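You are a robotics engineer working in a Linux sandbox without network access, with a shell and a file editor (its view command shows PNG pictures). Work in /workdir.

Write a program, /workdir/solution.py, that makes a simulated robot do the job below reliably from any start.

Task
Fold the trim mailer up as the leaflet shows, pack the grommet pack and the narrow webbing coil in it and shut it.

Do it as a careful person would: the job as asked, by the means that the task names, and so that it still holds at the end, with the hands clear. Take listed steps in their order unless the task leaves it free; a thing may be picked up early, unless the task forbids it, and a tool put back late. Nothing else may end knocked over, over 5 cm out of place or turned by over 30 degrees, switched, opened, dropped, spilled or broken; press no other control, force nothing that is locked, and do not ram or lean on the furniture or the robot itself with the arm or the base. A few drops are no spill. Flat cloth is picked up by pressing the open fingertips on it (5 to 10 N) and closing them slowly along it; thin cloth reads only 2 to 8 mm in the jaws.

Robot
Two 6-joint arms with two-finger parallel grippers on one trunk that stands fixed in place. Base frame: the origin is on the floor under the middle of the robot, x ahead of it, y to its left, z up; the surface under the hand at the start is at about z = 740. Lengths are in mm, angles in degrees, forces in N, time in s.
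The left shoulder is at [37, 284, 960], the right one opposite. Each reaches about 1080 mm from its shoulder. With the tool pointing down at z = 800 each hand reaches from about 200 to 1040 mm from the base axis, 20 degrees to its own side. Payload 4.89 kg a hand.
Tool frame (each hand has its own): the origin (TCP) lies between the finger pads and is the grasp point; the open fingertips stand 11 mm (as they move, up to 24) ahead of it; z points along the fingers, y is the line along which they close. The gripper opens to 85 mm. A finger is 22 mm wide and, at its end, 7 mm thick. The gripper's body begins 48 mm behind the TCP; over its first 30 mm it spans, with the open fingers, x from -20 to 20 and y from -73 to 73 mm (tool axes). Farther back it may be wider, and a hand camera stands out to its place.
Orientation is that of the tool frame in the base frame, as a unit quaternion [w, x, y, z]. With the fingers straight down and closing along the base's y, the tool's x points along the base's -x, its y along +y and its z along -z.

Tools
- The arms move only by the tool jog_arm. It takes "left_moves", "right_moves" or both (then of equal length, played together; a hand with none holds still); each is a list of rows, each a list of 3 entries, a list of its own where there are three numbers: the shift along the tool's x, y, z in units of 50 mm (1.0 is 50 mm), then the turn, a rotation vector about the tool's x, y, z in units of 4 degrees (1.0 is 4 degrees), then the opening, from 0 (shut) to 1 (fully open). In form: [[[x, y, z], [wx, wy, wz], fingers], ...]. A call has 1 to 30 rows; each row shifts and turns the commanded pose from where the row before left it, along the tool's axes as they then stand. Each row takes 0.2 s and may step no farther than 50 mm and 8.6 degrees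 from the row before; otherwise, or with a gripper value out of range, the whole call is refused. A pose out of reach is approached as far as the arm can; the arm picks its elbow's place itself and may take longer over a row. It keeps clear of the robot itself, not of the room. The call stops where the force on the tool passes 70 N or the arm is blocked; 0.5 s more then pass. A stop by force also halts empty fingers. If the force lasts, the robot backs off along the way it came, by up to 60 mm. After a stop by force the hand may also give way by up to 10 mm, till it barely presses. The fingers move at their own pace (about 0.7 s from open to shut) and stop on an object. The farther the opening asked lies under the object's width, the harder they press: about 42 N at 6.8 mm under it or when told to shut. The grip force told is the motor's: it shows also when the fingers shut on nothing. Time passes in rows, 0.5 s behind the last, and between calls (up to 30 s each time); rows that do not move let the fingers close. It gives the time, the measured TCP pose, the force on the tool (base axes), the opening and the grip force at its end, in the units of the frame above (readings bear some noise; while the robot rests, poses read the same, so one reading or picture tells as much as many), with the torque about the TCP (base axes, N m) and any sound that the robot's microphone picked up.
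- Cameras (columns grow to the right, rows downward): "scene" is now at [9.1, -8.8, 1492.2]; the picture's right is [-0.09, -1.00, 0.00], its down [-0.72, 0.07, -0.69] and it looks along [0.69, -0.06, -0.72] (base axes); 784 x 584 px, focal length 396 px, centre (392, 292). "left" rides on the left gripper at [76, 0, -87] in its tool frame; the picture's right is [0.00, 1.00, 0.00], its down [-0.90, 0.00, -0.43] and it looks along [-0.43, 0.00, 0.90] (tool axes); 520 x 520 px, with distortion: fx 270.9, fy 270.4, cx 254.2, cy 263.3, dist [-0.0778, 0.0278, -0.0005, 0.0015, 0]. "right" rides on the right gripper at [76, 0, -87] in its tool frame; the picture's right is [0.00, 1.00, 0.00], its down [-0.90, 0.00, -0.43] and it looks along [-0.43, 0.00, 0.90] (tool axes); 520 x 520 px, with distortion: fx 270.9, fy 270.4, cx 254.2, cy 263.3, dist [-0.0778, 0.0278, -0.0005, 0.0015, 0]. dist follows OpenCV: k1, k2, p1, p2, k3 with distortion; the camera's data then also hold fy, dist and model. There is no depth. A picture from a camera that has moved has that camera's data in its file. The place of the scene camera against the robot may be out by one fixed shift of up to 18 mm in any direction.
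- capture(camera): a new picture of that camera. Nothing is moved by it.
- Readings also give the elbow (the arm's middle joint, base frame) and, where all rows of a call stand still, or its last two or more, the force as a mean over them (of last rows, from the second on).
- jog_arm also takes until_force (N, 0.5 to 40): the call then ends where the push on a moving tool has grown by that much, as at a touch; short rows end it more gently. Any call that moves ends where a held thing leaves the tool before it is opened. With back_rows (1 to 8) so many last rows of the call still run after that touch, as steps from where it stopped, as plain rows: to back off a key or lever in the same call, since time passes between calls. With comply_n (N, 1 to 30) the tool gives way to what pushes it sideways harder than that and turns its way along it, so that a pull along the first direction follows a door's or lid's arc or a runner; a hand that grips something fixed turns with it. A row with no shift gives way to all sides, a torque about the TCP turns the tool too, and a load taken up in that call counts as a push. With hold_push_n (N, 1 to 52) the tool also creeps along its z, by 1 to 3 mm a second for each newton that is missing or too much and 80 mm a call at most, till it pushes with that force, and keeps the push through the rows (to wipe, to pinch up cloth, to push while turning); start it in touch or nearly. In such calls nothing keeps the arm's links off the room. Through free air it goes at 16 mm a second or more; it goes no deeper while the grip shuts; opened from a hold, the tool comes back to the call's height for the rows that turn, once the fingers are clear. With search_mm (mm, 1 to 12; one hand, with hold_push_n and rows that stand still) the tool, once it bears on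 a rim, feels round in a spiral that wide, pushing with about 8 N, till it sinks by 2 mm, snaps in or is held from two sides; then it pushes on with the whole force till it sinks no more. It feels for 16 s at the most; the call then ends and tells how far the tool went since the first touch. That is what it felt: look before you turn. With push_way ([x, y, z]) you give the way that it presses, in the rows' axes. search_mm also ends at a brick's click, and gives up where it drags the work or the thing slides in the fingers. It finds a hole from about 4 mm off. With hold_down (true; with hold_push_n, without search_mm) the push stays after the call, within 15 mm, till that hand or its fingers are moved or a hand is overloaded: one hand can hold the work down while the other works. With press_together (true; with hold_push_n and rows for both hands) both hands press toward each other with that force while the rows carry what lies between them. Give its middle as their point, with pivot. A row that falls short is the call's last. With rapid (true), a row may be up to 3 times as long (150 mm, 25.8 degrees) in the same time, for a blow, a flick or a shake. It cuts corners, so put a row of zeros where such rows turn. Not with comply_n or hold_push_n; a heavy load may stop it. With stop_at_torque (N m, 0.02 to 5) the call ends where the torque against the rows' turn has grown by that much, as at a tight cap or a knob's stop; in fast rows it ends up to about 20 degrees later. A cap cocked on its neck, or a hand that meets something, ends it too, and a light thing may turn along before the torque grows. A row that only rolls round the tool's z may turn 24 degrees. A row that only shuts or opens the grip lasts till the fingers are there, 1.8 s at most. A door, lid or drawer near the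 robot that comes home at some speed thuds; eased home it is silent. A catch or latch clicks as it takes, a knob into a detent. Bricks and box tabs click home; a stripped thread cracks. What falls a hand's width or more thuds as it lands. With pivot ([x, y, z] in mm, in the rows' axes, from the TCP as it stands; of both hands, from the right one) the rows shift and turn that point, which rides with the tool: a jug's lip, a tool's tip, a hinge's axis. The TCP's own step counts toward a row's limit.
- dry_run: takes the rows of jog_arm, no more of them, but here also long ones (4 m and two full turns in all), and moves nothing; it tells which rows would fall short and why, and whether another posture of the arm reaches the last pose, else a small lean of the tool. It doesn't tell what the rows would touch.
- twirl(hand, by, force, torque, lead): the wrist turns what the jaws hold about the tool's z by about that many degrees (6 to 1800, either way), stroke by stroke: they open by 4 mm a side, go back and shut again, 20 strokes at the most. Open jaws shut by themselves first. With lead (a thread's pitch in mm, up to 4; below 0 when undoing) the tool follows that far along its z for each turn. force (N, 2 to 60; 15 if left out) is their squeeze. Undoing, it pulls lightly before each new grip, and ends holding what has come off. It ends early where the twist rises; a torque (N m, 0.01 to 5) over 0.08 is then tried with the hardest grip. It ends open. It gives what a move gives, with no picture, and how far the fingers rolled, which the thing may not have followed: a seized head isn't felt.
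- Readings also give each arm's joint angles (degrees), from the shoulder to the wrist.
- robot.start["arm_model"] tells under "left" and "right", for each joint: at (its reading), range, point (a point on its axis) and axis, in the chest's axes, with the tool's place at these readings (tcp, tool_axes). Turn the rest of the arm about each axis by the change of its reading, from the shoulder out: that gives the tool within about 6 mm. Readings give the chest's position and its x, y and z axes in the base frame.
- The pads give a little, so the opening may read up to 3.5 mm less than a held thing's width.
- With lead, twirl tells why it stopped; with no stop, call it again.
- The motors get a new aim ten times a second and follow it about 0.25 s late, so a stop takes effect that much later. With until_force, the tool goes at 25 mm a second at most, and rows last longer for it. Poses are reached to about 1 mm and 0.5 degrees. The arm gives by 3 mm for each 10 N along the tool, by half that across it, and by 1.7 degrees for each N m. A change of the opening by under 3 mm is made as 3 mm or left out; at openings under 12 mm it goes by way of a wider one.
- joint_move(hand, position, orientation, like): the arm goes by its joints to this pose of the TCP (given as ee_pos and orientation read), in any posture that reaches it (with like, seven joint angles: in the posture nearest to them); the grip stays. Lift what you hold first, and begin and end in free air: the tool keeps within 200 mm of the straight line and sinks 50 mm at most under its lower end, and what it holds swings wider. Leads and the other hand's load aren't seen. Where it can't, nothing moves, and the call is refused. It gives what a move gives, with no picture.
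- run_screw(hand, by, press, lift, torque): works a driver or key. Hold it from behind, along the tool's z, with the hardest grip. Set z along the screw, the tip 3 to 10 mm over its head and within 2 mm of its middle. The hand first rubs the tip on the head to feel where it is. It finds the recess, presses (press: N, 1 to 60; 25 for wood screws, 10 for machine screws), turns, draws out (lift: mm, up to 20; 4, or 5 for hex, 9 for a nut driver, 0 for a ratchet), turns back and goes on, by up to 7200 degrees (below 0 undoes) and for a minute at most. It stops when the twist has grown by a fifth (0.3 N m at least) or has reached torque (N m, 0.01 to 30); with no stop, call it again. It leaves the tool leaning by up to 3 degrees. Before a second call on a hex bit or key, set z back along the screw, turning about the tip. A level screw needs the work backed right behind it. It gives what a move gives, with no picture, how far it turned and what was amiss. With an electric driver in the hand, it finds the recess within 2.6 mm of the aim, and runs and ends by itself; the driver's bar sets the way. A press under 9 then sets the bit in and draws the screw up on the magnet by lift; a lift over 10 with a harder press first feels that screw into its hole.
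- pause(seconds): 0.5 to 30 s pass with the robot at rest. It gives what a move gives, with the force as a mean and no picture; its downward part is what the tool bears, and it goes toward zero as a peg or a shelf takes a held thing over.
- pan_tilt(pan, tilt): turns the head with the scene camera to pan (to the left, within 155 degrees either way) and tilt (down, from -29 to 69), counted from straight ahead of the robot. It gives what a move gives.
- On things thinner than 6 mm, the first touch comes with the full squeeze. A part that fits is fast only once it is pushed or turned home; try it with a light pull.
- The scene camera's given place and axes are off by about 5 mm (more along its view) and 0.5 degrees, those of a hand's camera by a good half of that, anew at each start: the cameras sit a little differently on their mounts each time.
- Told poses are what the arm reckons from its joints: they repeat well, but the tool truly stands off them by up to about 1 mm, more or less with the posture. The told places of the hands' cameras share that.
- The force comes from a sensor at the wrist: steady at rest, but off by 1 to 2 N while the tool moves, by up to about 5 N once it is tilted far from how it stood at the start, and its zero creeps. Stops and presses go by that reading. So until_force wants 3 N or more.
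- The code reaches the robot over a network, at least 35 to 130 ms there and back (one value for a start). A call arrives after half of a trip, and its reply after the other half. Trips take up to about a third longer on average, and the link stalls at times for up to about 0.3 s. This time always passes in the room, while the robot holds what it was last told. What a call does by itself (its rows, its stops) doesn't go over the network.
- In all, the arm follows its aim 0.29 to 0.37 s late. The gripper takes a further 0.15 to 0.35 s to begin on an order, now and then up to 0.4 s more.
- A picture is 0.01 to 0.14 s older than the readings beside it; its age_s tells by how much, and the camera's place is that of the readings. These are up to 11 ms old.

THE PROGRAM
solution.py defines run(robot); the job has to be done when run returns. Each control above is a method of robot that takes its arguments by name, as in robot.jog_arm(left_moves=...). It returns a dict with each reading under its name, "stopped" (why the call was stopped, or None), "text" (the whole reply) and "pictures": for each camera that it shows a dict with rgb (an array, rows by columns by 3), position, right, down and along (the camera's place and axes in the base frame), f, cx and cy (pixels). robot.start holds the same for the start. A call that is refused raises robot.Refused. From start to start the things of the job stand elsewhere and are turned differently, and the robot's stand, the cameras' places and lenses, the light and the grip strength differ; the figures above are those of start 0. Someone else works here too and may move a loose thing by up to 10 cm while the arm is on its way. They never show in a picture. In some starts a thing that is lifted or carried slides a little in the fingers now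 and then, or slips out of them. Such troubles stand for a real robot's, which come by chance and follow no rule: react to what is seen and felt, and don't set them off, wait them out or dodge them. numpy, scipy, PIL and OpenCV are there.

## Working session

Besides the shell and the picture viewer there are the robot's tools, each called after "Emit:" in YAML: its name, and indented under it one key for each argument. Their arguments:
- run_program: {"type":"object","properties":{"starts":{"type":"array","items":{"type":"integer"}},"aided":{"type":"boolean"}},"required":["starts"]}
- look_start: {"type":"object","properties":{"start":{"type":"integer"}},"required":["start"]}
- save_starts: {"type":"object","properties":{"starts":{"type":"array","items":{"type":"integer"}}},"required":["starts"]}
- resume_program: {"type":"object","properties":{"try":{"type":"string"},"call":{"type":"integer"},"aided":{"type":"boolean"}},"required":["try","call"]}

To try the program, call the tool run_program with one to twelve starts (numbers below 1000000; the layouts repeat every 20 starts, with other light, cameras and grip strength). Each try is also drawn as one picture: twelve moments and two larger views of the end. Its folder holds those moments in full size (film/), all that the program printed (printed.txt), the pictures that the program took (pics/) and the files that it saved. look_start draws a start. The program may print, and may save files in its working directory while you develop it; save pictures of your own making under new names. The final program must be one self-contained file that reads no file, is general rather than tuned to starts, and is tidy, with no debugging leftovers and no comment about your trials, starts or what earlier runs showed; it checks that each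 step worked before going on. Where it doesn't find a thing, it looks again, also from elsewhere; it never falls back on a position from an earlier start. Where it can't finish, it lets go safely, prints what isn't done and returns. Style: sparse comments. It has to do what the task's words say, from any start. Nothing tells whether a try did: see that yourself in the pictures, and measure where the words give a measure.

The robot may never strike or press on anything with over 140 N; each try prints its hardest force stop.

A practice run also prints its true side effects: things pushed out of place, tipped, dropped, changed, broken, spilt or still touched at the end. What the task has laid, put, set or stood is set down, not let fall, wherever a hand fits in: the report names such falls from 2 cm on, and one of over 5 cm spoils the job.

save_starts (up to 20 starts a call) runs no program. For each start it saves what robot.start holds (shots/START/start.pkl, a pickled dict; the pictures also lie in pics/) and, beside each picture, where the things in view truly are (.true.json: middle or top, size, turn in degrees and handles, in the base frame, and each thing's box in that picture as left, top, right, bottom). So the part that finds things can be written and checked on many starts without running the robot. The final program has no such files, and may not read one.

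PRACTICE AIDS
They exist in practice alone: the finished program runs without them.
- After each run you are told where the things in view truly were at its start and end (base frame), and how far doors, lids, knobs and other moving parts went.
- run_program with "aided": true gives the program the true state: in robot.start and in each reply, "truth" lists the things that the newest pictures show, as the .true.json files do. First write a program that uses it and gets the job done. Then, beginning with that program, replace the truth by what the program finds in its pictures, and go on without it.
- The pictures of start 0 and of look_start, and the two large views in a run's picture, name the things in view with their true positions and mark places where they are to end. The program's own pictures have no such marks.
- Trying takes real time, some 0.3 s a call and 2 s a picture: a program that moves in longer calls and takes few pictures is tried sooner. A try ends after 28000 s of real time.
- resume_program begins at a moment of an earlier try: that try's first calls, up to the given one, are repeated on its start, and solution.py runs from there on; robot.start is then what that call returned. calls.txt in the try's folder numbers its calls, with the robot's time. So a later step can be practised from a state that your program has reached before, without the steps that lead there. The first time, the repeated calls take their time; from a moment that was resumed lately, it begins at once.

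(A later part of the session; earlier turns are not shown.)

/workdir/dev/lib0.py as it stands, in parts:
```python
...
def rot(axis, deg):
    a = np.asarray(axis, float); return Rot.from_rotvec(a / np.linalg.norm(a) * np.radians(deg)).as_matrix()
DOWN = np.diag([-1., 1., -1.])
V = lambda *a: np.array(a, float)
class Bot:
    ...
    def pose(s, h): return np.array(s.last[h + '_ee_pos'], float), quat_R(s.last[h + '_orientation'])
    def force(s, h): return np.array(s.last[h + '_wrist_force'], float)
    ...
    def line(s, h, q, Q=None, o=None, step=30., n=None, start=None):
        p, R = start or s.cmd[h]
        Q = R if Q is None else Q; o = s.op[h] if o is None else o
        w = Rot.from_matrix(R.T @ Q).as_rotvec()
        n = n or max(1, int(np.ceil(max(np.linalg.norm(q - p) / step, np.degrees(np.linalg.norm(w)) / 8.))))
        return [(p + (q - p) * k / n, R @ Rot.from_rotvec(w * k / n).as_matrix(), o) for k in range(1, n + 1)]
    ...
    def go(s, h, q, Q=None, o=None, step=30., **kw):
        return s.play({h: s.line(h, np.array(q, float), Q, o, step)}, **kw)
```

Emit:
run_program:
  starts: [0]
  aided: true

```text
start 0: the program ran to its end; ended at 17 s after 14 calls; force stops 0; side effects: none; picture: runs/002_start0/film.png
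truly, at the start (base frame, mm): trim mailer middle [695.0, -43.0, 741.0], turned -82.0 degrees; grommet pack middle [831.0, -257.0, 748.0], turned -155.0 degrees; trim mailer inside top [699.0, -43.0, 743.0], turned -82.0 degrees; narrow webbing coil middle [815.0, 198.0, 748.0], turned -17.0 degrees; trim mailer left inner wall middle [669.0, 141.0, 741.0], turned to 0.0 degrees (shut 90.0, open 0.0); trim mailer left front ear middle [596.0, 58.0, 741.0], turned to -0.0 degrees (shut 90.0, open 0.0); trim mailer left wall top middle [673.0, 110.0, 741.0], turned to 0.0 degrees (shut 90.0, open 0.0); trim mailer right front ear middle [628.0, -169.0, 741.0], turned to -0.0 degrees (shut 90.0, open 0.0); trim mailer right inner wall middle [722.0, -228.0, 741.0], turned to 0.0 degrees (shut 90.0, open 0.0); trim mailer left outer wall middle [678.0, 78.0, 741.0], turned to -0.0 degrees (shut 90.0, open 0.0); trim mailer right wall top middle [718.0, -197.0, 741.0], turned to 0.0 degrees (shut 90.0, open 0.0); trim mailer right outer wall middle [713.0, -164.0, 741.0], turned to -0.0 degrees (shut 90.0, open 0.0); trim mailer left back ear middle [762.0, 82.0, 741.0], turned to 0.0 degrees (shut 90.0, open 0.0); trim mailer front wall middle [611.0, -55.0, 741.0], turned to 0.0 degrees (shut 90.0, open 0.0); trim mailer right back ear middle [795.0, -145.0, 741.0], turned to 0.0 degrees (shut 90.0, open 0.0); trim mailer back wall middle [780.0, -31.0, 741.0], turned to -0.0 degrees (shut 90.0, open 0.0)
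truly, at the end (base frame, mm): trim mailer middle [695.0, -43.0, 741.0], turned -82.0 degrees; grommet pack middle [831.0, -257.0, 748.0], turned -155.0 degrees; trim mailer inside top [699.0, -43.0, 743.0], turned -82.0 degrees; narrow webbing coil middle [815.0, 198.0, 748.0], turned -17.0 degrees; trim mailer right front ear middle [628.0, -169.0, 741.0], turned to -0.0 degrees (shut 90.0, open 0.0); trim mailer left outer wall middle [678.0, 78.0, 741.0], turned to -0.0 degrees (shut 90.0, open 0.0); trim mailer back wall middle [780.0, -31.0, 741.0], turned to -0.0 degrees (shut 90.0, open 0.0); trim mailer left back ear middle [762.0, 82.0, 741.0], turned to 0.0 degrees (shut 90.0, open 0.0); trim mailer front wall middle [611.0, -55.0, 741.0], turned to 0.0 degrees (shut 90.0, open 0.0); trim mailer right wall top middle [718.0, -197.0, 741.0], turned to 0.0 degrees (shut 90.0, open 0.0); trim mailer right outer wall middle [713.0, -164.0, 741.0], turned to -0.0 degrees (shut 90.0, open 0.0); trim mailer left wall top middle [673.0, 110.0, 741.0], turned to 0.0 degrees (shut 90.0, open 0.0); trim mailer right inner wall middle [722.0, -228.0, 741.0], turned to 0.0 degrees (shut 90.0, open 0.0); trim mailer left front ear middle [596.0, 58.0, 741.0], turned to -0.0 degrees (shut 90.0, open 0.0); trim mailer left inner wall middle [669.0, 141.0, 741.0], turned to 0.0 degrees (shut 90.0, open 0.0); trim mailer lid middle [863.0, -19.0, 741.0], turned to -0.0 degrees (shut 90.0, open 0.0)
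truly, parts that move: trim mailer left inner wall turns from 90 (shut) to 0 (open) degrees: 0 at the start, 0 to 0 on the way, 0 at the end; trim mailer left front ear turns from 90 (shut) to 0 (open) degrees: -0 at the start, -0 to -0 on the way, -0 at the end; trim mailer left wall top turns from 90 (shut) to 0 (open) degrees: 0 at the start, 0 to 0 on the way, 0 at the end; trim mailer right front ear turns from 90 (shut) to 0 (open) degrees: -0 at the start, -0 to -0 on the way, -0 at the end; trim mailer right inner wall turns from 90 (shut) to 0 (open) degrees: 0 at the start, 0 to 0 on the way, 0 at the end; trim mailer left outer wall turns from 90 (shut) to 0 (open) degrees: -0 at the start, -0 to -0 on the way, -0 at the end; trim mailer right wall top turns from 90 (shut) to 0 (open) degrees: 0 at the start, 0 to 0 on the way, 0 at the end; trim mailer right outer wall turns from 90 (shut) to 0 (open) degrees: -0 at the start, -0 to -0 on the way, -0 at the end
 'now': -0.0, 'shut_open': [90.0, 0.0]}, {'name': 'trim mailer back wall', 'centre': [780.0, -31.0, 741.0], 'moves': 'turns', 'axis': [0.14, -0.99, 0.0], 'pivot': [751.0, -35.0, 741.0], 'now': -0.0, 'shut_open': [90.0, 0.0]}, {'name': 'trim mailer right outer wall', 'centre': [713.0, -164.0, 741.0], 'moves': 'turns', 'axis': [-0.99, -0.14, 0.0], 'pivot': [709.0, -136.0, 741.0], 'now': -0.0, 'shut_open': [90.0, 0.0]}, {'name': 'trim mailer left wall top', 'centre': [673.0, 110.0, 741.0], 'moves': 'turns', 'axis': [0.99, 0.14, 0.0], 'pivot': [674.0, 106.0, 741.0], 'now': 0.0, 'shut_open': [90.0, 0.0]}, {'name': 'trim mailer right wall top', 'centre': [718.0, -197.0, 741.0], 'moves': 'turns', 'axis': [-0.99, -0.14, 0.0], 'pivot': [717.0, -193.0, 741.0], 'now': 0.0, 'shut_open': [90.0, 0.0]}, {'name': 'trim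 mailer left back ear', 'centre': [762.0, 82.0, 741.0], 'handles': [[755.0, 101.0, 741.0]], 'moves': 'turns', 'axis': [0.99, 0.14, 0.0], 'pivot': [768.0, 58.0, 741.0], 'now': 0.0, 'shut_open': [90.0, 0.0]}, {'name': 'trim mailer right back ear', 'centre': [795.0, -145.0, 741.0], 'handles': [[794.0, -165.0, 741.0]], 'moves': 'turns', 'axis': [-0.99, -0.14, 0.0], 'pivot': [794.0, -120.0, 741.0], 'now': 0.0, 'shut_open': [90.0, 0.0]}, {'name': 'trim mailer left inner wall', 'centre': [669.0, 141.0, 741.0], 'handles': [[666.0, 162.0, 741.0]], 'moves': 'turns', 'axis': [0.99, 0.14, 0.0], 'pivot': [673.0, 113.0, 741.0], 'now': 0.0, 'shut_open': [90.0, 0.0]}, {'name': 'trim mailer right inner wall', 'centre': [722.0, -228.0, 741.0], 'handles': [[725.0, -248.0, 741.0]], 'moves': 'turns', 'axis': [-0.99, -0.14, 0.0], 'pivot': [718.0, -200.0, 741.0], 'now': 0.0, 'shut_open': [90.0, 0.0]}]
time_s: 16.3
left_ee_pos: [700.4, -0.2, 900.0]
left_orientation: [0.0, 0.0, 0.767, -0.642]
left_wrist_force: [-1.1, -1.8, -1.9]
left_moment: [-0.27, 0.0, 0.18]
left_width: 85.1
left_gripper_force: 0.0
left_joint angles: [4.2, 51.7, 0.0, 93.0, 167.4, 10.9, 23.0]
left_elbow: [392.1, 388.0, 1223.0]
right_ee_pos: [608.7, -199.7, 899.4]
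right_orientation: [0.004, -0.001, 1.0, 0.002]
right_wrist_force: [-0.3, -0.5, 0.0]
right_moment: [0.08, -0.04, -0.01]
right_width: 0.0
right_gripper_force: 34.0
right_joint angles: [8.7, 20.3, 0.0, 103.4, 124.3, 89.9, 8.6]
right_elbow: [205.0, -391.0, 1359.2]
left joints allow a turn about the tool's z of: [200.0, -150.0]
chest position: [0.0, -0.0, 960.1]
chest axes: [[1.0, -0.0001, 0.0], [0.0001, 1.0, 0.0], [0.0, 0.0, 1.0]]
head pan, tilt: [-5.3, 46.0]
```

```bash
cd /workdir/runs/002_start0; ls . pics film; cat calls.txt; cut -c1-700 printed.txt | grep -v joint | head -70
```

```text
.:
calls.txt
film
film.png
pics
printed.txt
solution.py

film:
00_0s.png
01_0s.png
02_6s.png
03_6s.png
04_6s.png
05_12s.png
06_12s.png
07_16s.png
08_16s.png
09_16s.png
10_17s.png
11_17s.png

pics:
000_left.json
000_left.png
000_right.json
000_right.png
000_scene.json
000_scene.png
003_right.json
003_right.png
006_right.json
006_right.png
008_right.json
008_right.png
010_right.json
010_right.png
013_right.json
013_right.png
015_left.json
015_left.png
016_scene.json
016_scene.png
1 2.5 s jog_arm
2 4.2 s jog_arm
3 4.3 s capture
4 6.0 s jog_arm
5 6.1 s capture
6 7.1 s jog_arm
7 7.2 s capture
8 9.9 s jog_arm
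9 10.0 s capture
10 12.5 s jog_arm
11 12.6 s capture
12 16.3 s jog_arm
13 16.4 s capture
14 16.5 s capture
['Refused', 'start']
2.338139533996582 time_s: 2.5
left_ee_pos: [521.3, 205.0, 998.3]
left_orientation: [-0.001, 0.0, 1.0, 0.001]
left_wrist_force: [-0.1, 0.0, 0.1]
left_moment: [0.0, 0.0, -0.01]
left_width: 85.1
left_gripper_force: 0.1
left_elbow: [85.0, 408.8, 1384.0]
right_ee_pos: [639.8, -42.8, 960.2]
right_orientation: [0.0, 0.0, 1.0, -0.001]
right_wrist_force: [-0.1, -0.1, -0.3]
right_moment: [0.04, -0.02, -0.01]
right_width: 85.1
right_gripper_force: 0.0
right_elbow: [251.0, -336.0, 1330.1]
chest position: [0.0, 0.1, 960.1]
chest axes: [[1.0, 0.0001, 0.0], [-0.0001, 1.0, 0.0], [0.0, 0.0, 1.0]]
1.307931661605835 taken ['stopped', 'text', 'taken', 'truth', 'pictures']
[{'name': 'trim mailer', 'centre': [695.0, -43.0, 741.0], 'size': [186.0, 113.0, 3.0], 'yaw': -82.0, 'tilt': 0, 'foot_top_z': [740.0, 743.0]}, {'name': 'grommet pack', 'centre': [831.0, -257.0, 748.0], 'size': [52.0, 80.0, 17.0], 'yaw': -155.0, 'tilt': 0, 'foot_top_z': [740.0, 757.0]}, {'name': 'trim mailer inside', 'top': [699.0, -43.0, 743.0], 'size': [142.0, 86.0], 'yaw': -82.0}, {'name': 'narrow webbing coil', 'centre': [815.0, 198.0, 748.0], 'size': [56.0, 56.0, 16.0], 'yaw': -17.0, 'tilt': 0, 'foot_top_z': [740.0, 756.0]}, {'name': 'trim mailer front wall', 'centre': [611.0, -55.0, 741.0], 'moves': 'turns', 'axis': [-0.14, 0.99, 0.0], 'pivot': [639.0, -51.0, 741.0], 'now': 0.0, 'shut_o
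time_s: 16.3
left_ee_pos: [700.4, -0.2, 900.0]
left_orientation: [0.0, 0.0, 0.767, -0.642]
left_wrist_force: [-1.1, -1.8, -1.9]
left_moment: [-0.27, 0.0, 0.18]
left_width: 85.1
left_gripper_force: 0.0
left_elbow: [392.1, 388.0, 1223.0]
right_ee_pos: [608.7, -199.7, 899.4]
right_orientation: [0.004, -0.001, 1.0, 0.002]
right_wrist_force: [-0.3, -0.5, 0.0]
right_moment: [0.08, -0.04, -0.01]
right_width: 0.0
right_gripper_force: 34.0
right_elbow: [205.0, -391.0, 1359.2]
chest position: [0.0, -0.0, 960.1]
chest axes: [[1.0, -0.0001, 0.0], [0.0001, 1.0, 0.0], [0.0, 0.0, 1.0]]
head pan, tilt: [-5.3, 46.0]
```

View /workdir/runs/002_start0/film.png

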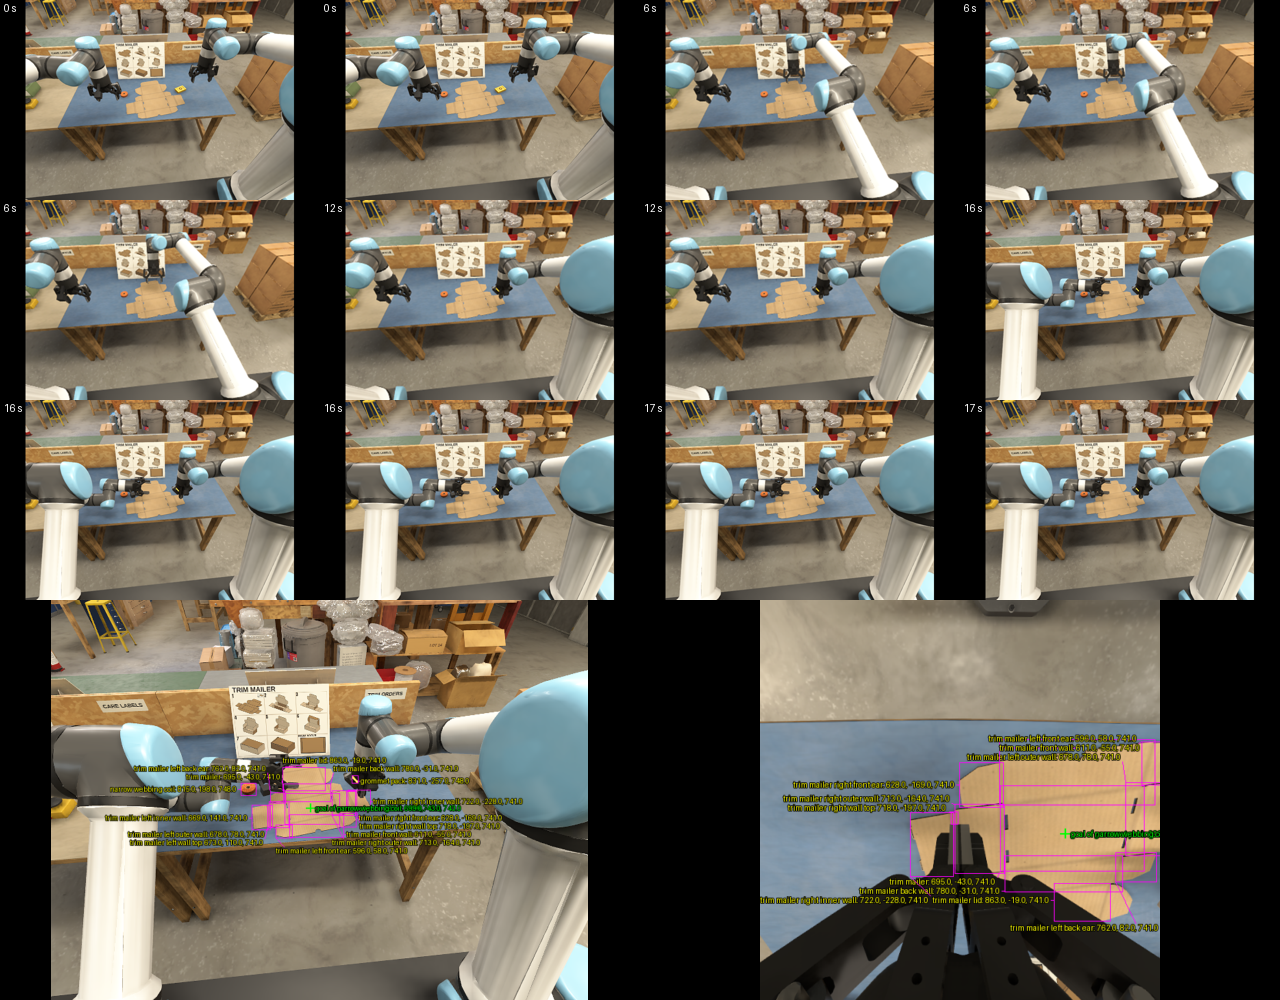

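```bash
cd /workdir/runs/002_start0; for f in pics/0[01][1-9]*.json pics/010*.json; do echo $f $(cut -c1-190 $f); done; python3 -c "
from PIL import Image
W=Image.new('RGB',(520*3,1040))
for i,n in enumerate(['003_right','006_right','008_right','010_right','013_right','015_left']):
    W.paste(Image.open(f'pics/{n}.png').rotate(180),((i%3)*520,(i//3)*520))
W.save('/workdir/z.png')
"
```

```text
pics/003_right.json {"position": [563.9, -43.5, 1047.8], "right": [0.0004, 1.0, 0.0009], "down": [0.9023, -0.0007, 0.4309], "along": [0.4309, 0.0007, -0.9023], "f": 270.9, "cx": 254.2, "cy": 263.3, "fy": 270.4,
pics/006_right.json {"position": [727.5, -43.5, 1010.7], "right": [-0.001, 1.0, -0.0014], "down": [1.0, 0.0011, 0.0099], "along": [0.0099, -0.0014, -1.0], "f": 270.9, "cx": 254.2, "cy": 263.3, "fy": 270.4, "dis
pics/008_right.json {"position": [736.3, -44.4, 1011.7], "right": [-0.0002, 1.0, 0.0002], "down": [0.9999, 0.0002, 0.0131], "along": [0.0131, 0.0002, -0.9999], "f": 270.9, "cx": 254.2, "cy": 263.3, "fy": 270.4,
pics/013_right.json {"position": [531.7, -201.3, 986.1], "right": [-0.0028, 1.0, 0.0053], "down": [0.8985, 0.0002, 0.439], "along": [0.439, 0.006, -0.8984], "f": 270.9, "cx": 254.2, "cy": 263.3, "fy": 270.4, "d
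pics/015_left.json {"position": [624.4, 85.5, 915.1], "right": [0.001, 0.1744, -0.9847], "down": [0.9027, 0.4235, 0.0759], "along": [0.4302, -0.8889, -0.1571], "f": 270.9, "cx": 254.2, "cy": 263.3, "fy": 270.4
pics/016_scene.json {"position": [9.1, -8.8, 1492.2], "right": [-0.0922, -0.9957, 0.0], "down": [-0.716, 0.0663, -0.6949], "along": [0.692, -0.0641, -0.7191], "f": 396.2, "cx": 392.0, "cy": 292.0, "age_s": 0.03
pics/010_right.json {"position": [654.0, -1.3, 937.5], "right": [0.0005, 1.0, 0.0016], "down": [0.3279, -0.0017, 0.9447], "along": [0.9447, 0.0, -0.3279], "f": 270.9, "cx": 254.2, "cy": 263.3, "fy": 270.4, "dis
```

View /workdir/z.png

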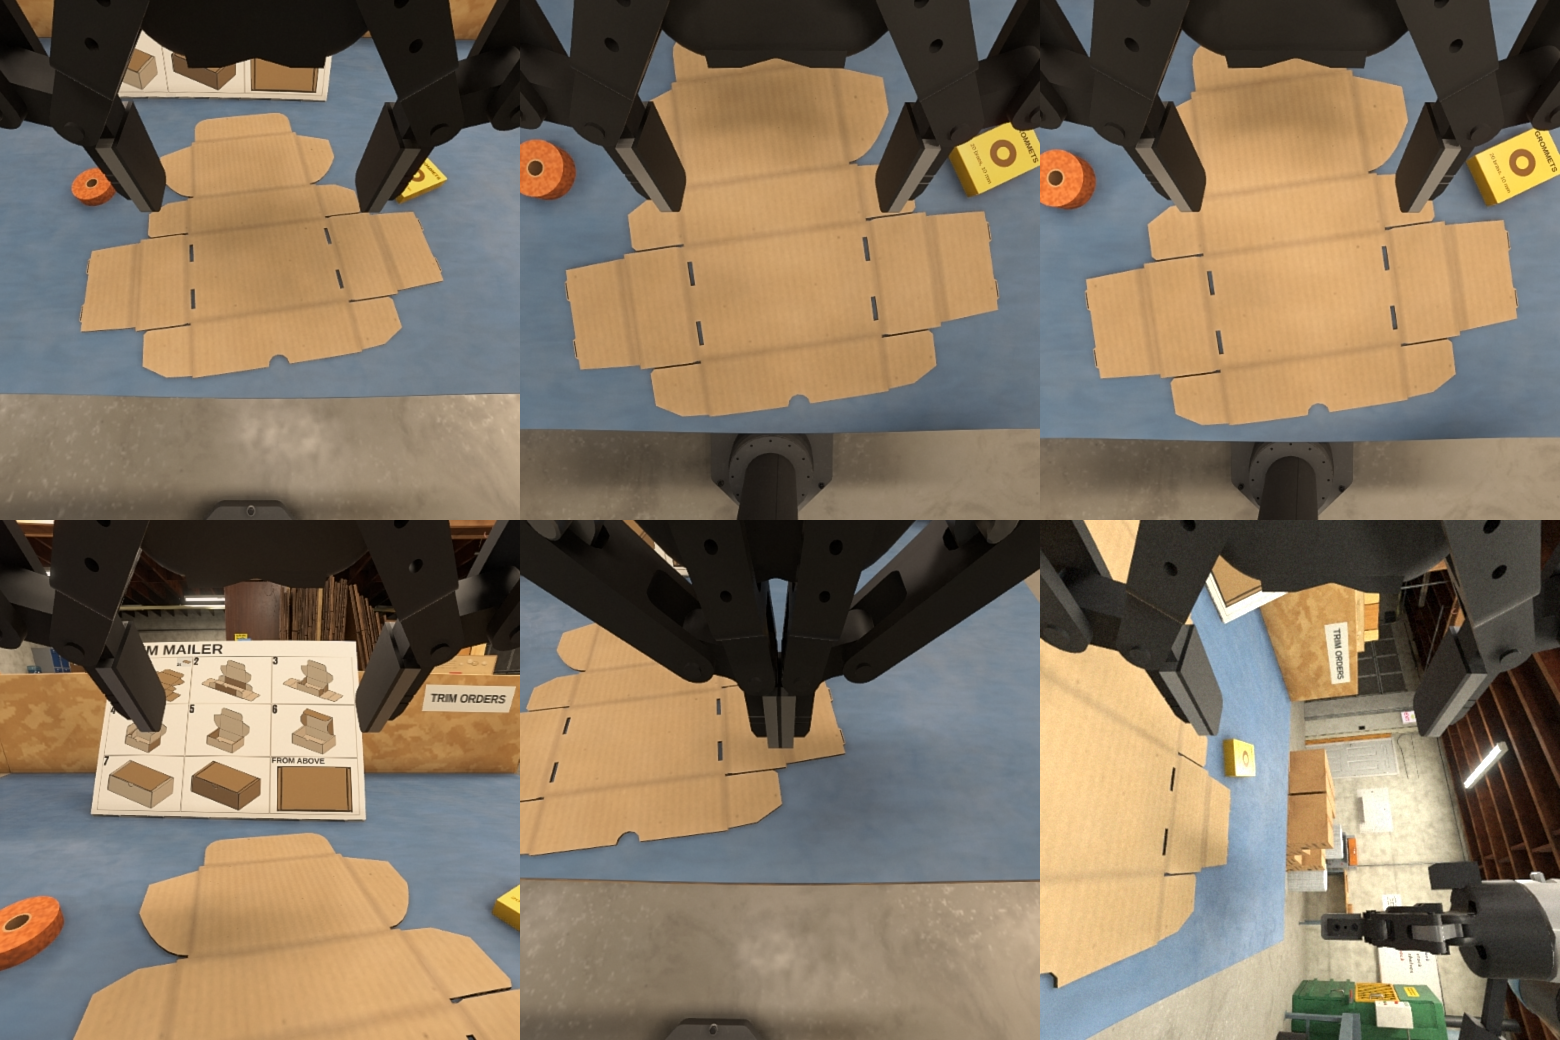

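```bash
cd /workdir && cat > dev/vis0.py <<'EOF'
import numpy as np, cv2, json
from PIL import Image
def load(p):
    d=json.load(open(p+'.json')); d={k:(np.array(v,float) if isinstance(v,list) else v) for k,v in d.items()}
    d['rgb']=np.array(Image.open(p+'.png').convert('RGB')); return d
def project(c,P):
    Q=np.asarray(P,float)-c['position']; z=Q@c['along']; x=Q@c['right']/z; y=Q@c['down']/z
    if c.get('dist') is not None:
        k1,k2,p1,p2,k3=c['dist']; r=x*x+y*y; g=1+k1*r+k2*r*r+k3*r**3
        x,y=x*g+2*p1*x*y+p2*(r+2*x*x), y*g+p1*(r+2*y*y)+2*p2*x*y
    return np.stack([c['cx']+c['f']*x,c['cy']+c.get('fy',c['f'])*y],-1)
def rect(c,o,u,v,ur,vr,s):
    a=np.arange(ur[0],ur[1],1/s); b=np.arange(vr[1],vr[0],-1/s)
    P=np.array(o)+a[None,:,None]*np.array(u)+b[:,None,None]*np.array(v)
    m=project(c,P).astype(np.float32)
    return cv2.remap(c['rgb'],m[...,0],m[...,1],cv2.INTER_CUBIC)
EOF
cat dev/lib0.py > solution.py; cat >> solution.py <<'EOF'

def run(robot):
    b = Bot(robot)
    b.go('left', [520, 350, 1000], DOWN)
    T=rot([0,1,0],25)@DOWN
    for p in ([740,-43,830],[700,-130,790],[680,60,790],[640,-130,790],[620,40,790]):
        b.go('right', p, T); print(b.pose('right')[0]); robot.capture(camera='right')
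    for p in ([800,-100,800],[790,30,800]):
        b.go('right', p, DOWN); print(b.pose('right')[0]); robot.capture(camera='right')
    b.go('right', [900,-30,880], rot([0,1,0],-45)@DOWN); print(b.pose('right')[0]); robot.capture(camera='right')
    b.go('right', [700,-200,900], DOWN)
    b.go('left', [700, -70, 900], rot([1,0,0],-90)@rot([0,0,1],0)@DOWN, 1.)
    b.go('left', [700, -90, 900], rot([1,0,0],-90)@rot([0,0,1],0)@DOWN, 1.)
    def shot():
        print('shot',b.pose('right')[0],b.last['right_orientation'],b.last['right_width']); robot.capture(camera='left')
    for Q in (DOWN, rot([0,0,1],90)@DOWN):
        for o in (1.,.5,0.):
            b.go('right', [640,-240,850], Q, o); b.go('right', [640,-240,850], Q, o); shot()
EOF
```

```text
(no output)
```

Emit:
run_program:
  starts: [0]

```text
start 0: the program ran to its end; ended at 45 s after 38 calls; force stops 0; side effects: none; picture: runs/003_start0/film.png
truly, at the start (base frame, mm): trim mailer middle [695.0, -43.0, 741.0], turned -82.0 degrees; grommet pack middle [831.0, -257.0, 748.0], turned -155.0 degrees; trim mailer inside top [699.0, -43.0, 743.0], turned -82.0 degrees; narrow webbing coil middle [815.0, 198.0, 748.0], turned -17.0 degrees; trim mailer left inner wall middle [669.0, 141.0, 741.0], turned to 0.0 degrees (shut 90.0, open 0.0); trim mailer left front ear middle [596.0, 58.0, 741.0], turned to -0.0 degrees (shut 90.0, open 0.0); trim mailer left wall top middle [673.0, 110.0, 741.0], turned to 0.0 degrees (shut 90.0, open 0.0); trim mailer right front ear middle [628.0, -169.0, 741.0], turned to -0.0 degrees (shut 90.0, open 0.0); trim mailer right inner wall middle [722.0, -228.0, 741.0], turned to 0.0 degrees (shut 90.0, open 0.0); trim mailer left outer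 wall middle [678.0, 78.0, 741.0], turned to -0.0 degrees (shut 90.0, open 0.0); trim mailer right wall top middle [718.0, -197.0, 741.0], turned to 0.0 degrees (shut 90.0, open 0.0); trim mailer right outer wall middle [713.0, -164.0, 741.0], turned to -0.0 degrees (shut 90.0, open 0.0); trim mailer left back ear middle [762.0, 82.0, 741.0], turned to 0.0 degrees (shut 90.0, open 0.0); trim mailer front wall middle [611.0, -55.0, 741.0], turned to 0.0 degrees (shut 90.0, open 0.0); trim mailer right back ear middle [795.0, -145.0, 741.0], turned to 0.0 degrees (shut 90.0, open 0.0); trim mailer back wall middle [780.0, -31.0, 741.0], turned to -0.0 degrees (shut 90.0, open 0.0)
truly, at the end (base frame, mm): trim mailer middle [695.0, -43.0, 741.0], turned -82.0 degrees; grommet pack middle [831.0, -257.0, 748.0], turned -155.0 degrees; trim mailer inside top [699.0, -43.0, 743.0], turned -82.0 degrees; narrow webbing coil middle [815.0, 198.0, 748.0], turned -17.0 degrees; trim mailer right front ear middle [628.0, -169.0, 741.0], turned to -0.0 degrees (shut 90.0, open 0.0); trim mailer right inner wall middle [722.0, -228.0, 741.0], turned to 0.0 degrees (shut 90.0, open 0.0); trim mailer right wall top middle [718.0, -197.0, 741.0], turned to 0.0 degrees (shut 90.0, open 0.0); trim mailer right outer wall middle [713.0, -164.0, 741.0], turned to -0.0 degrees (shut 90.0, open 0.0); trim mailer front wall middle [611.0, -55.0, 741.0], turned to 0.0 degrees (shut 90.0, open 0.0); trim mailer back wall middle [780.0, -31.0, 741.0], turned to -0.0 degrees (shut 90.0, open 0.0); trim mailer right back ear middle [795.0, -145.0, 741.0], turned to 0.0 degrees (shut 90.0, open 0.0); trim mailer left outer wall middle [678.0, 78.0, 741.0], turned to -0.0 degrees (shut 90.0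, open 0.0); trim mailer left back ear middle [762.0, 82.0, 741.0], turned to 0.0 degrees (shut 90.0, open 0.0); trim mailer left front ear middle [596.0, 58.0, 741.0], turned to -0.0 degrees (shut 90.0, open 0.0); trim mailer lid middle [863.0, -19.0, 741.0], turned to -0.0 degrees (shut 90.0, open 0.0); trim mailer right lid wing middle [879.0, -121.0, 741.0], turned to 0.0 degrees (shut 90.0, open 0.0)
truly, parts that move: trim mailer left inner wall turns from 90 (shut) to 0 (open) degrees: 0 at the start, 0 to 0 on the way, 0 at the end; trim mailer left front ear turns from 90 (shut) to 0 (open) degrees: -0 at the start, -0 to -0 on the way, -0 at the end; trim mailer left wall top turns from 90 (shut) to 0 (open) degrees: 0 at the start, 0 to 0 on the way, 0 at the end; trim mailer right front ear turns from 90 (shut) to 0 (open) degrees: -0 at the start, -0 to -0 on the way, -0 at the end; trim mailer right inner wall turns from 90 (shut) to 0 (open) degrees: 0 at the start, 0 to 0 on the way, 0 at the end; trim mailer left outer wall turns from 90 (shut) to 0 (open) degrees: -0 at the start, -0 to -0 on the way, -0 at the end; trim mailer right wall top turns from 90 (shut) to 0 (open) degrees: 0 at the start, 0 to 0 on the way, 0 at the end; trim mailer right outer wall turns from 90 (shut) to 0 (open) degrees: -0 at the start, -0 to -0 on the way, -0 at the end
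[739.8 -43.2 830.1]
[ 699.7 -130.8  790.3]
[679.7  59.6 790.3]
[ 640.5 -130.7  790.2]
[620.3  39.7 790.3]
[ 800.2 -101.1  800.5]
[789.7  29.4 800.8]
[900.6 -30.9 881.2]
STOP stopped in row 16 (left hand): the arm was blocked; the commanded pose is now the measured one
STOP stopped in row 1 (left hand): the arm was blocked; the commanded pose is now the measured one
shot [ 640.3 -241.2  850.7] [0.002, -0.001, 1.0, 0.0] 85.1
shot [ 640.3 -241.2  850.7] [0.002, -0.001, 1.0, 0.0] 42.6
shot [ 640.3 -241.2  850.7] [0.002, -0.001, 1.0, 0.0] 0.0
shot [ 640.4 -241.   850.9] [0.0, -0.706, 0.708, -0.001] 85.1
shot [ 640.4 -241.1  850.9] [0.0, -0.706, 0.708, -0.001] 43.3
shot [ 640.4 -241.   850.9] [0.0, -0.706, 0.708, -0.001] 0.0
```

```bash
cd /workdir/runs/003_start0; ls pics/*.png | tr '\n' ' '; cat pics/*left.json | tail -c 300; python3 -c "
from PIL import Image
import glob
fs=sorted(glob.glob('pics/*left.png'))[1:]
W=Image.new('RGB',(520*3,1040))
for i,n in enumerate(fs):
    W.paste(Image.open(n).rotate(-90),((i%3)*520,(i//3)*520))
W.save('/workdir/z.png')
fs=sorted(glob.glob('pics/*right.png'))[1:]
Image.open(fs[-1]).rotate(180).resize((1300,1300),Image.LANCZOS).crop((0,200,1300,1100)).save('/workdir/z2.png')
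"
```

```text
pics/000_left.png pics/000_right.png pics/000_scene.png pics/003_right.png pics/006_right.png pics/008_right.png pics/010_right.png pics/013_right.png pics/015_right.png pics/017_right.png pics/020_right.png pics/027_left.png pics/031_left.png pics/034_left.png pics/038_left.png pics/041_left.png pics/045_left.png : "radial", "age_s": 0.053}{"position": [623.6, 10.3, 903.3], "right": [0.0068, 0.0121, -0.9999], "down": [0.9014, 0.4327, 0.0113], "along": [0.4328, -0.9015, -0.008], "f": 270.9, "cx": 254.2, "cy": 263.3, "fy": 270.4, "dist": [-0.0778, 0.0278, -0.0005, 0.0015, 0], "model": "radial", "age_s": 0.042}
```

View /workdir/z.png

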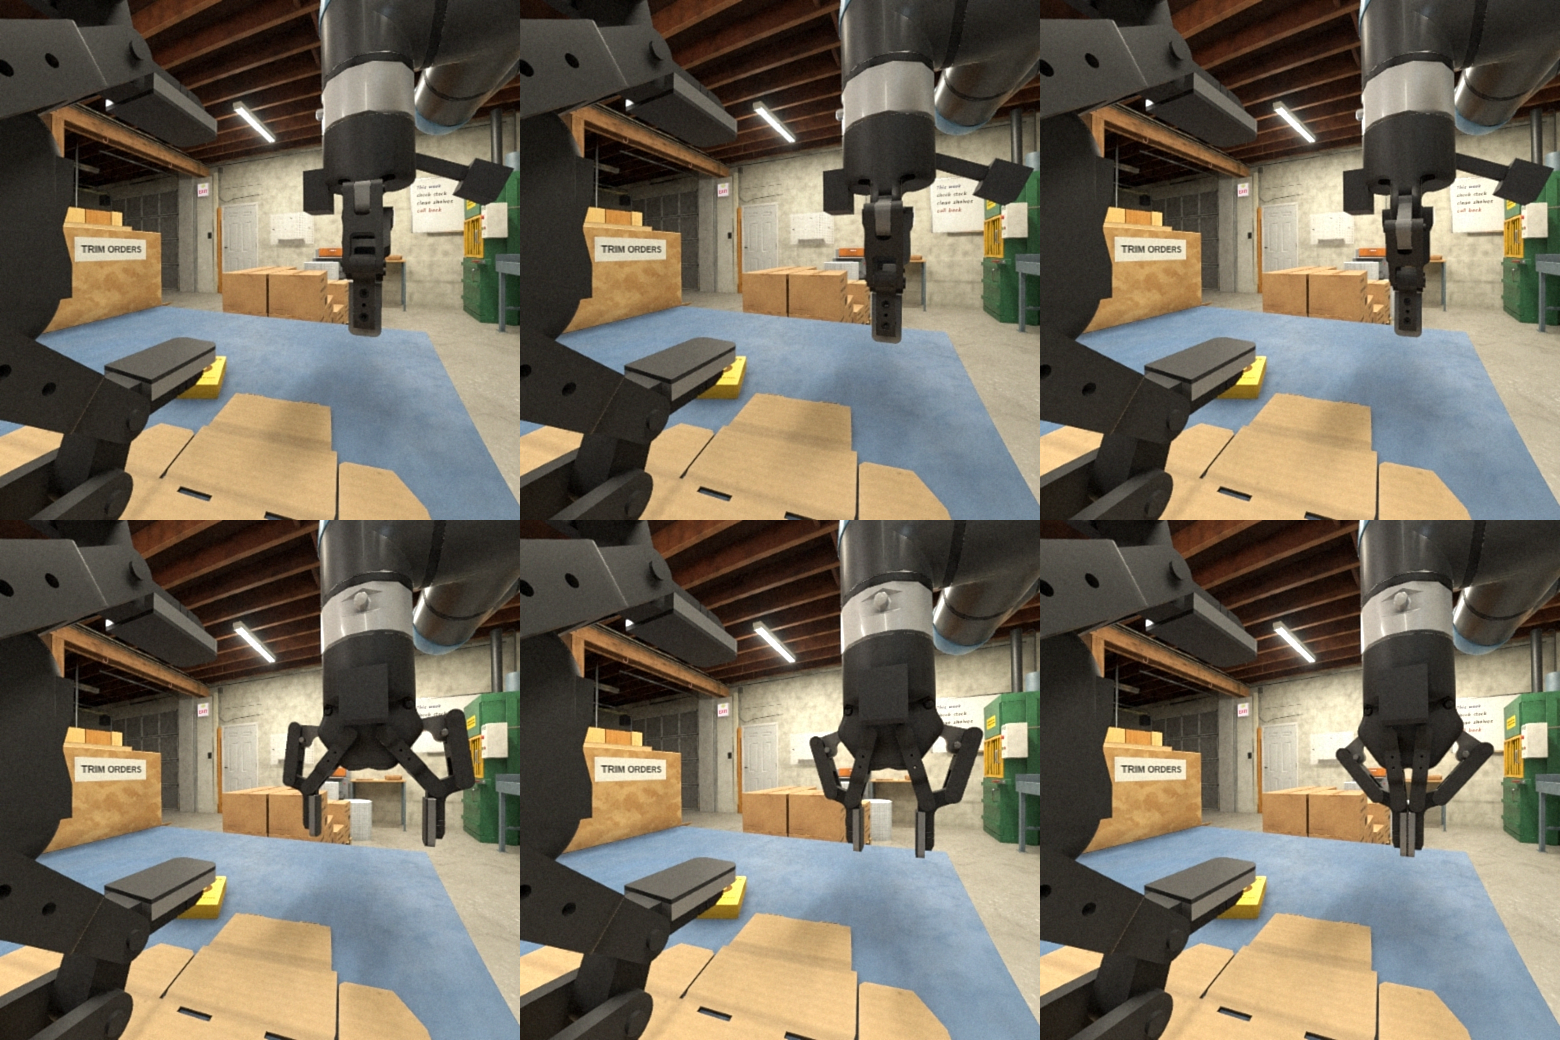

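View /workdir/z2.png

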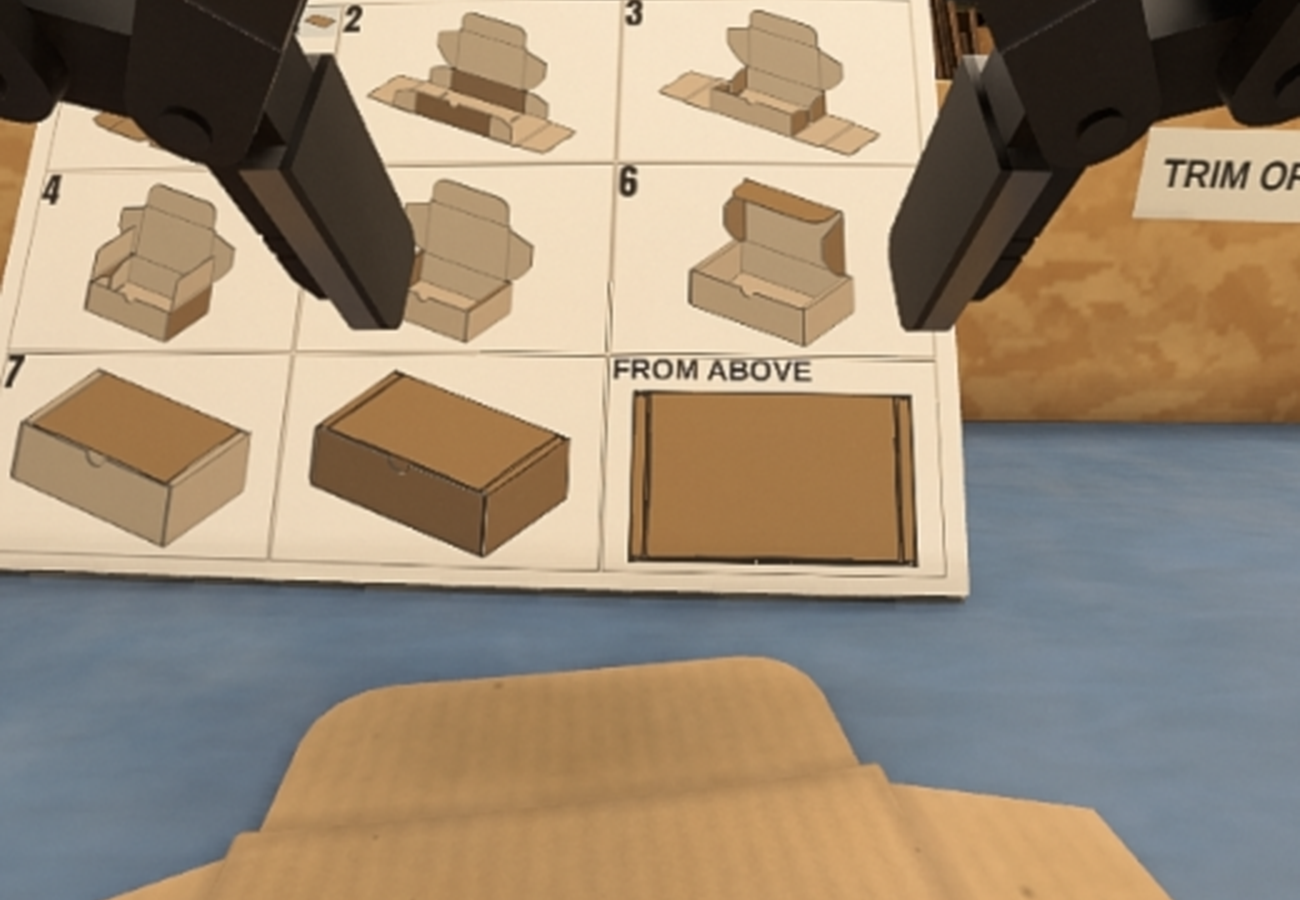

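```bash
cd /workdir; cat > dev/t1.py <<'EOF'
import sys; sys.path.insert(0,'dev')
from vis0 import *
a=np.radians(-82); u=[np.cos(a),np.sin(a),0]; v=[-np.sin(a),np.cos(a),0]
S=3.4
im=rect(load('runs/002_start0/pics/008_right'),[695,-43,743],u,v,(-225,225),(-125,285),S)
im2=rect(load('runs/002_start0/pics/003_right'),[695,-43,743],u,v,(-225,225),(-125,285),S)
n=int(150*S)
im[:n]=im2[:n]
for x in range(-220,221,20):
    X=int((x+225)*S); cv2.line(im,(X,0),(X,12),(255,255,255)); cv2.putText(im,str(x),(X-14,26),0,.4,(255,255,255))
for y in range(-120,281,20):
    Y=int((285-y)*S); cv2.line(im,(0,Y),(12,Y),(255,255,255)); cv2.putText(im,str(y),(14,Y+4),0,.4,(255,255,255))
    for x in range(-220,221,20): cv2.circle(im,(int((x+225)*S),Y),1,(255,0,0),-1)
Image.fromarray(im).save('z.png')
EOF
python3 dev/t1.py
```

```text
(no output)
```

View /workdir/z.png

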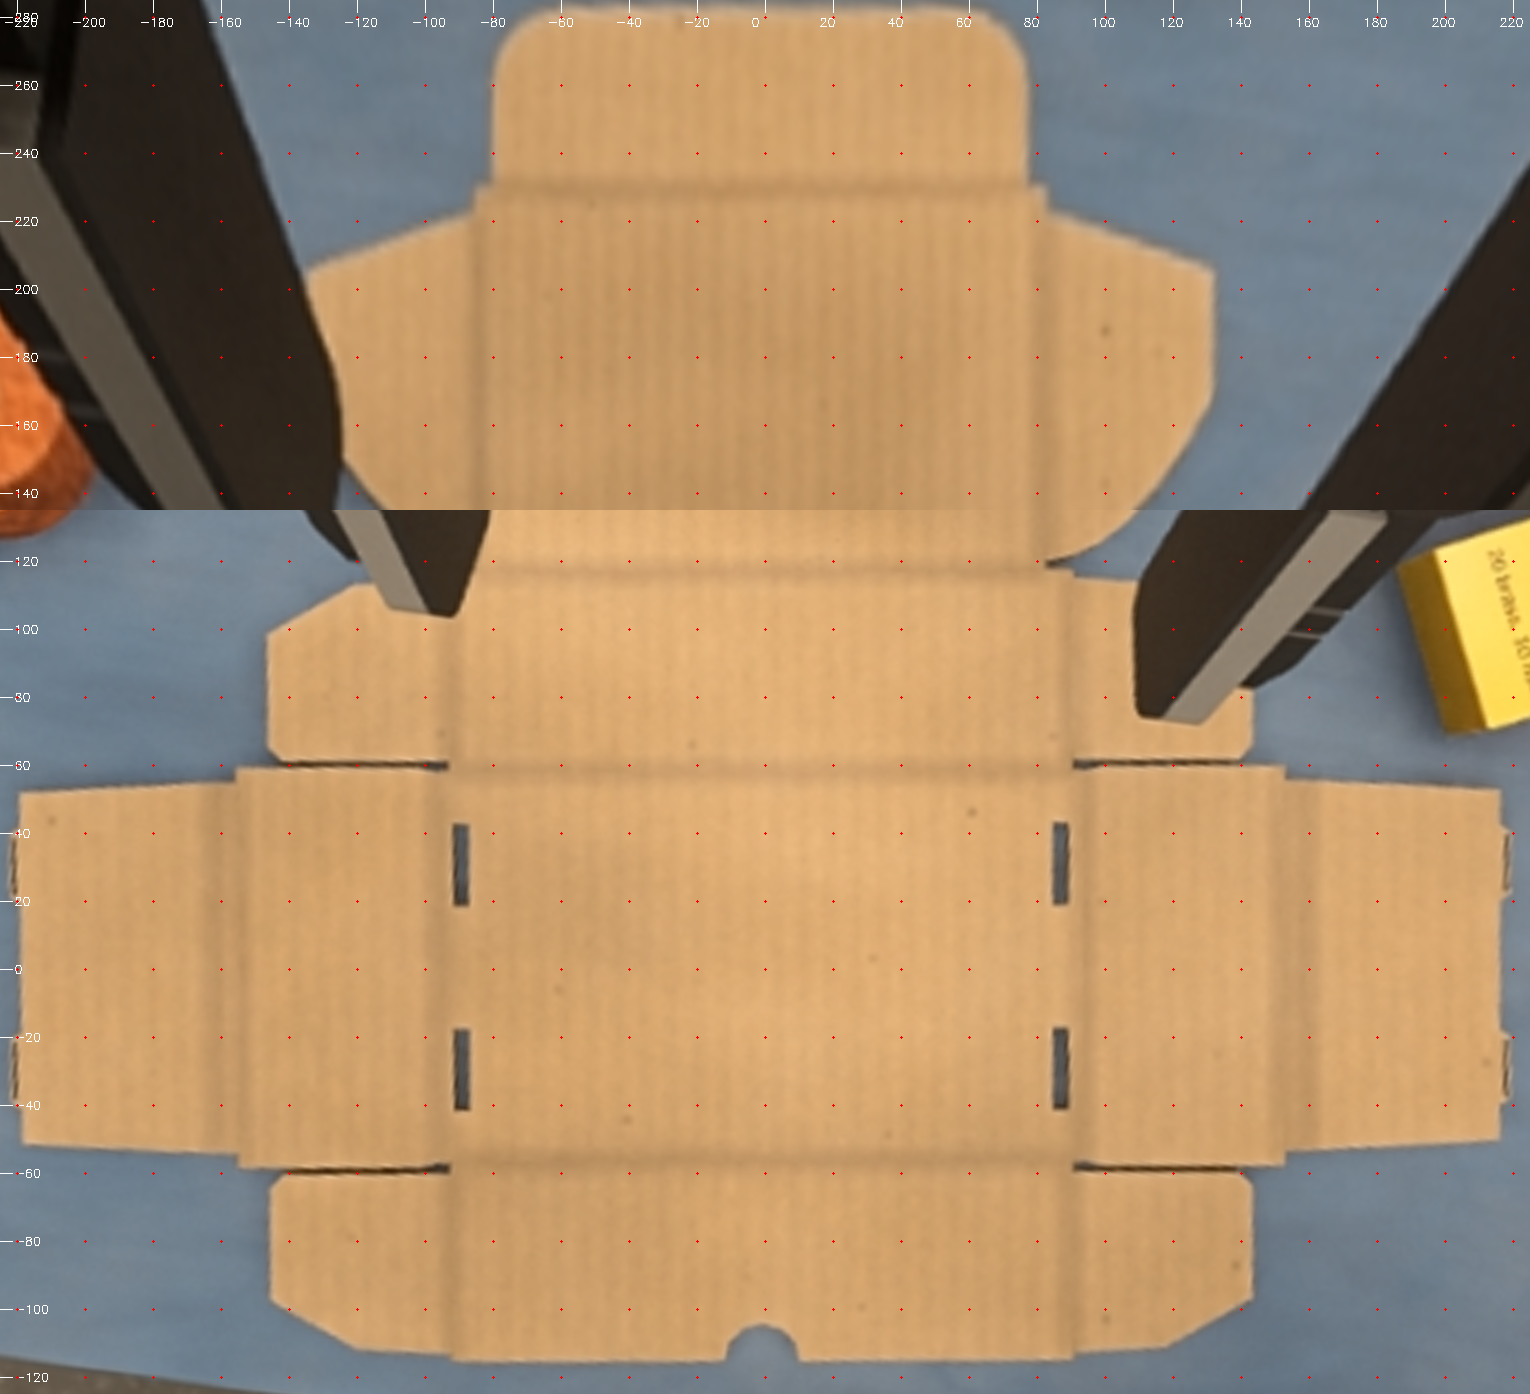

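```bash
cd /workdir; cat >> dev/lib0.py <<'EOF'

def unit(a): a = np.asarray(a, float); return a / np.linalg.norm(a)
def aim(z, x):
    z = unit(z); x = unit(np.asarray(x, float) - z * (z @ np.asarray(x, float))); return np.stack([x, np.cross(z, x), z], 1)
def sind(a): return np.sin(np.radians(a))
def cosd(a): return np.cos(np.radians(a))
SHORT = {'left': 'L', 'right': 'R', 'front': 'F', 'back': 'B', 'outer': 'o', 'inner': 'i', 'wall': 'w', 'top': 't', 'ear': 'e', 'lid': 'lid', 'wing': 'wg'}
def tr(b, tag='', h=None):
    T = b.last.get('truth') or []
    s = ' '.join(''.join(SHORT.get(w, w) for w in t['name'].split()[2:]) + '=%d' % round(t['now']) for t in sorted(T, key=lambda t: t['name']) if 'now' in t and abs(t['now']) > .6)
    m = [t for t in T if t['name'] == 'trim mailer']
    m = '%s y%s t%s' % ([int(a) for a in m[0]['centre']], m[0]['yaw'], m[0]['tilt']) if m else ''
    f = ' '.join('%s%s' % (k[0], np.round(b.force(k), 1).tolist()) for k in ('left', 'right'))
    snd = [l for l in b.last['text'].split('\n') if 'sound' in l.lower() or 'click' in l.lower()]
    print('%5.1f %s | %s | %s | %s' % (b.last['time_s'], tag, s, m, f), np.round(b.pose(h)[0], 1).tolist() if h else '', snd or '')
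class Frame:
    def __init__(s, x, y, yaw, z=740.):
        s.o = V(x, y, z); s.R = rot([0, 0, 1], yaw)
    def p(s, *a): return s.o + s.R @ V(*a)
    def d(s, *a): return s.R @ V(*a)
def truth_frame(r):
    t = [t for t in r['truth'] if t['name'] == 'trim mailer'][0]
    return Frame(t['centre'][0], t['centre'][1], t['yaw'])
EOF
cat dev/lib0.py > solution.py; cat >> solution.py <<'EOF'

def run(robot):
    b = Bot(robot); M = truth_frame(robot.start)
    # table touch
    R = aim([0,0,-1], M.d(0,-1,0))
    b.go('right', M.p(0,-130,70), R, 0.)
    b.go('right', M.p(0,-130,30), R, 0.); tr(b,'over','right')
    r=b.go('right', M.p(0,-130,10), R, 0., step=2, until_force=4); tr(b,'table','right'); print(r['text'])
    r=robot.pause(seconds=.5); b.last=r; tr(b,'rest','right')
    zt=b.pose('right')[0][2]
    b.go('right', M.p(20,-130,40))
    RL = aim(M.d(sind(35),-.2,-cosd(35)), M.d(0,-1,0))
    b.go('left', M.p(-50,25,80)-24*RL[:,2], RL, 0.)
    b.go('left', M.p(-50,25,14)-24*RL[:,2], RL, 0.); tr(b,'over','left')
    r=b.go('left', M.p(-50,25,-6)-24*RL[:,2], step=2, until_force=12); tr(b,'hold','left')
    b.last=robot.pause(seconds=.5); tr(b,'rest','left')
    b.go('left', b.cmd['left'][0]-V(0,0,2)); tr(b,'more','left')
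    b.go('right', M.p(35,-132,zt-740+1.3)); tr(b,'low','right')
    r=b.go('right', M.p(35,-112,zt-740+1.3), step=1, until_force=4); tr(b,'edge','right')
    b.last=robot.pause(seconds=.5); tr(b,'rest','right')
    p0=b.pose('right')[0]
    robot.capture(camera='scene')
    for a in (3,6,10,15,20,30,40,50):
        b.go('right', p0+M.d(0,57*(1-cosd(a))+.6,57*sind(a)*(1 if a<35 else .85)), step=2); tr(b,'a%d'%a,'right')
    robot.capture(camera='right'); robot.capture(camera='left')
    for d in (30,40,50,57,40,20,57,65,75,50,20,75,85,95,60,20):
        b.go('right', p0+M.d(0,d,30), step=5); tr(b,'d%d'%d,'right')
    b.last=robot.pause(seconds=10); tr(b,'rest','right')
    b.last=robot.pause(seconds=30); tr(b,'rest','right')
EOF
```

```text
(no output)
```

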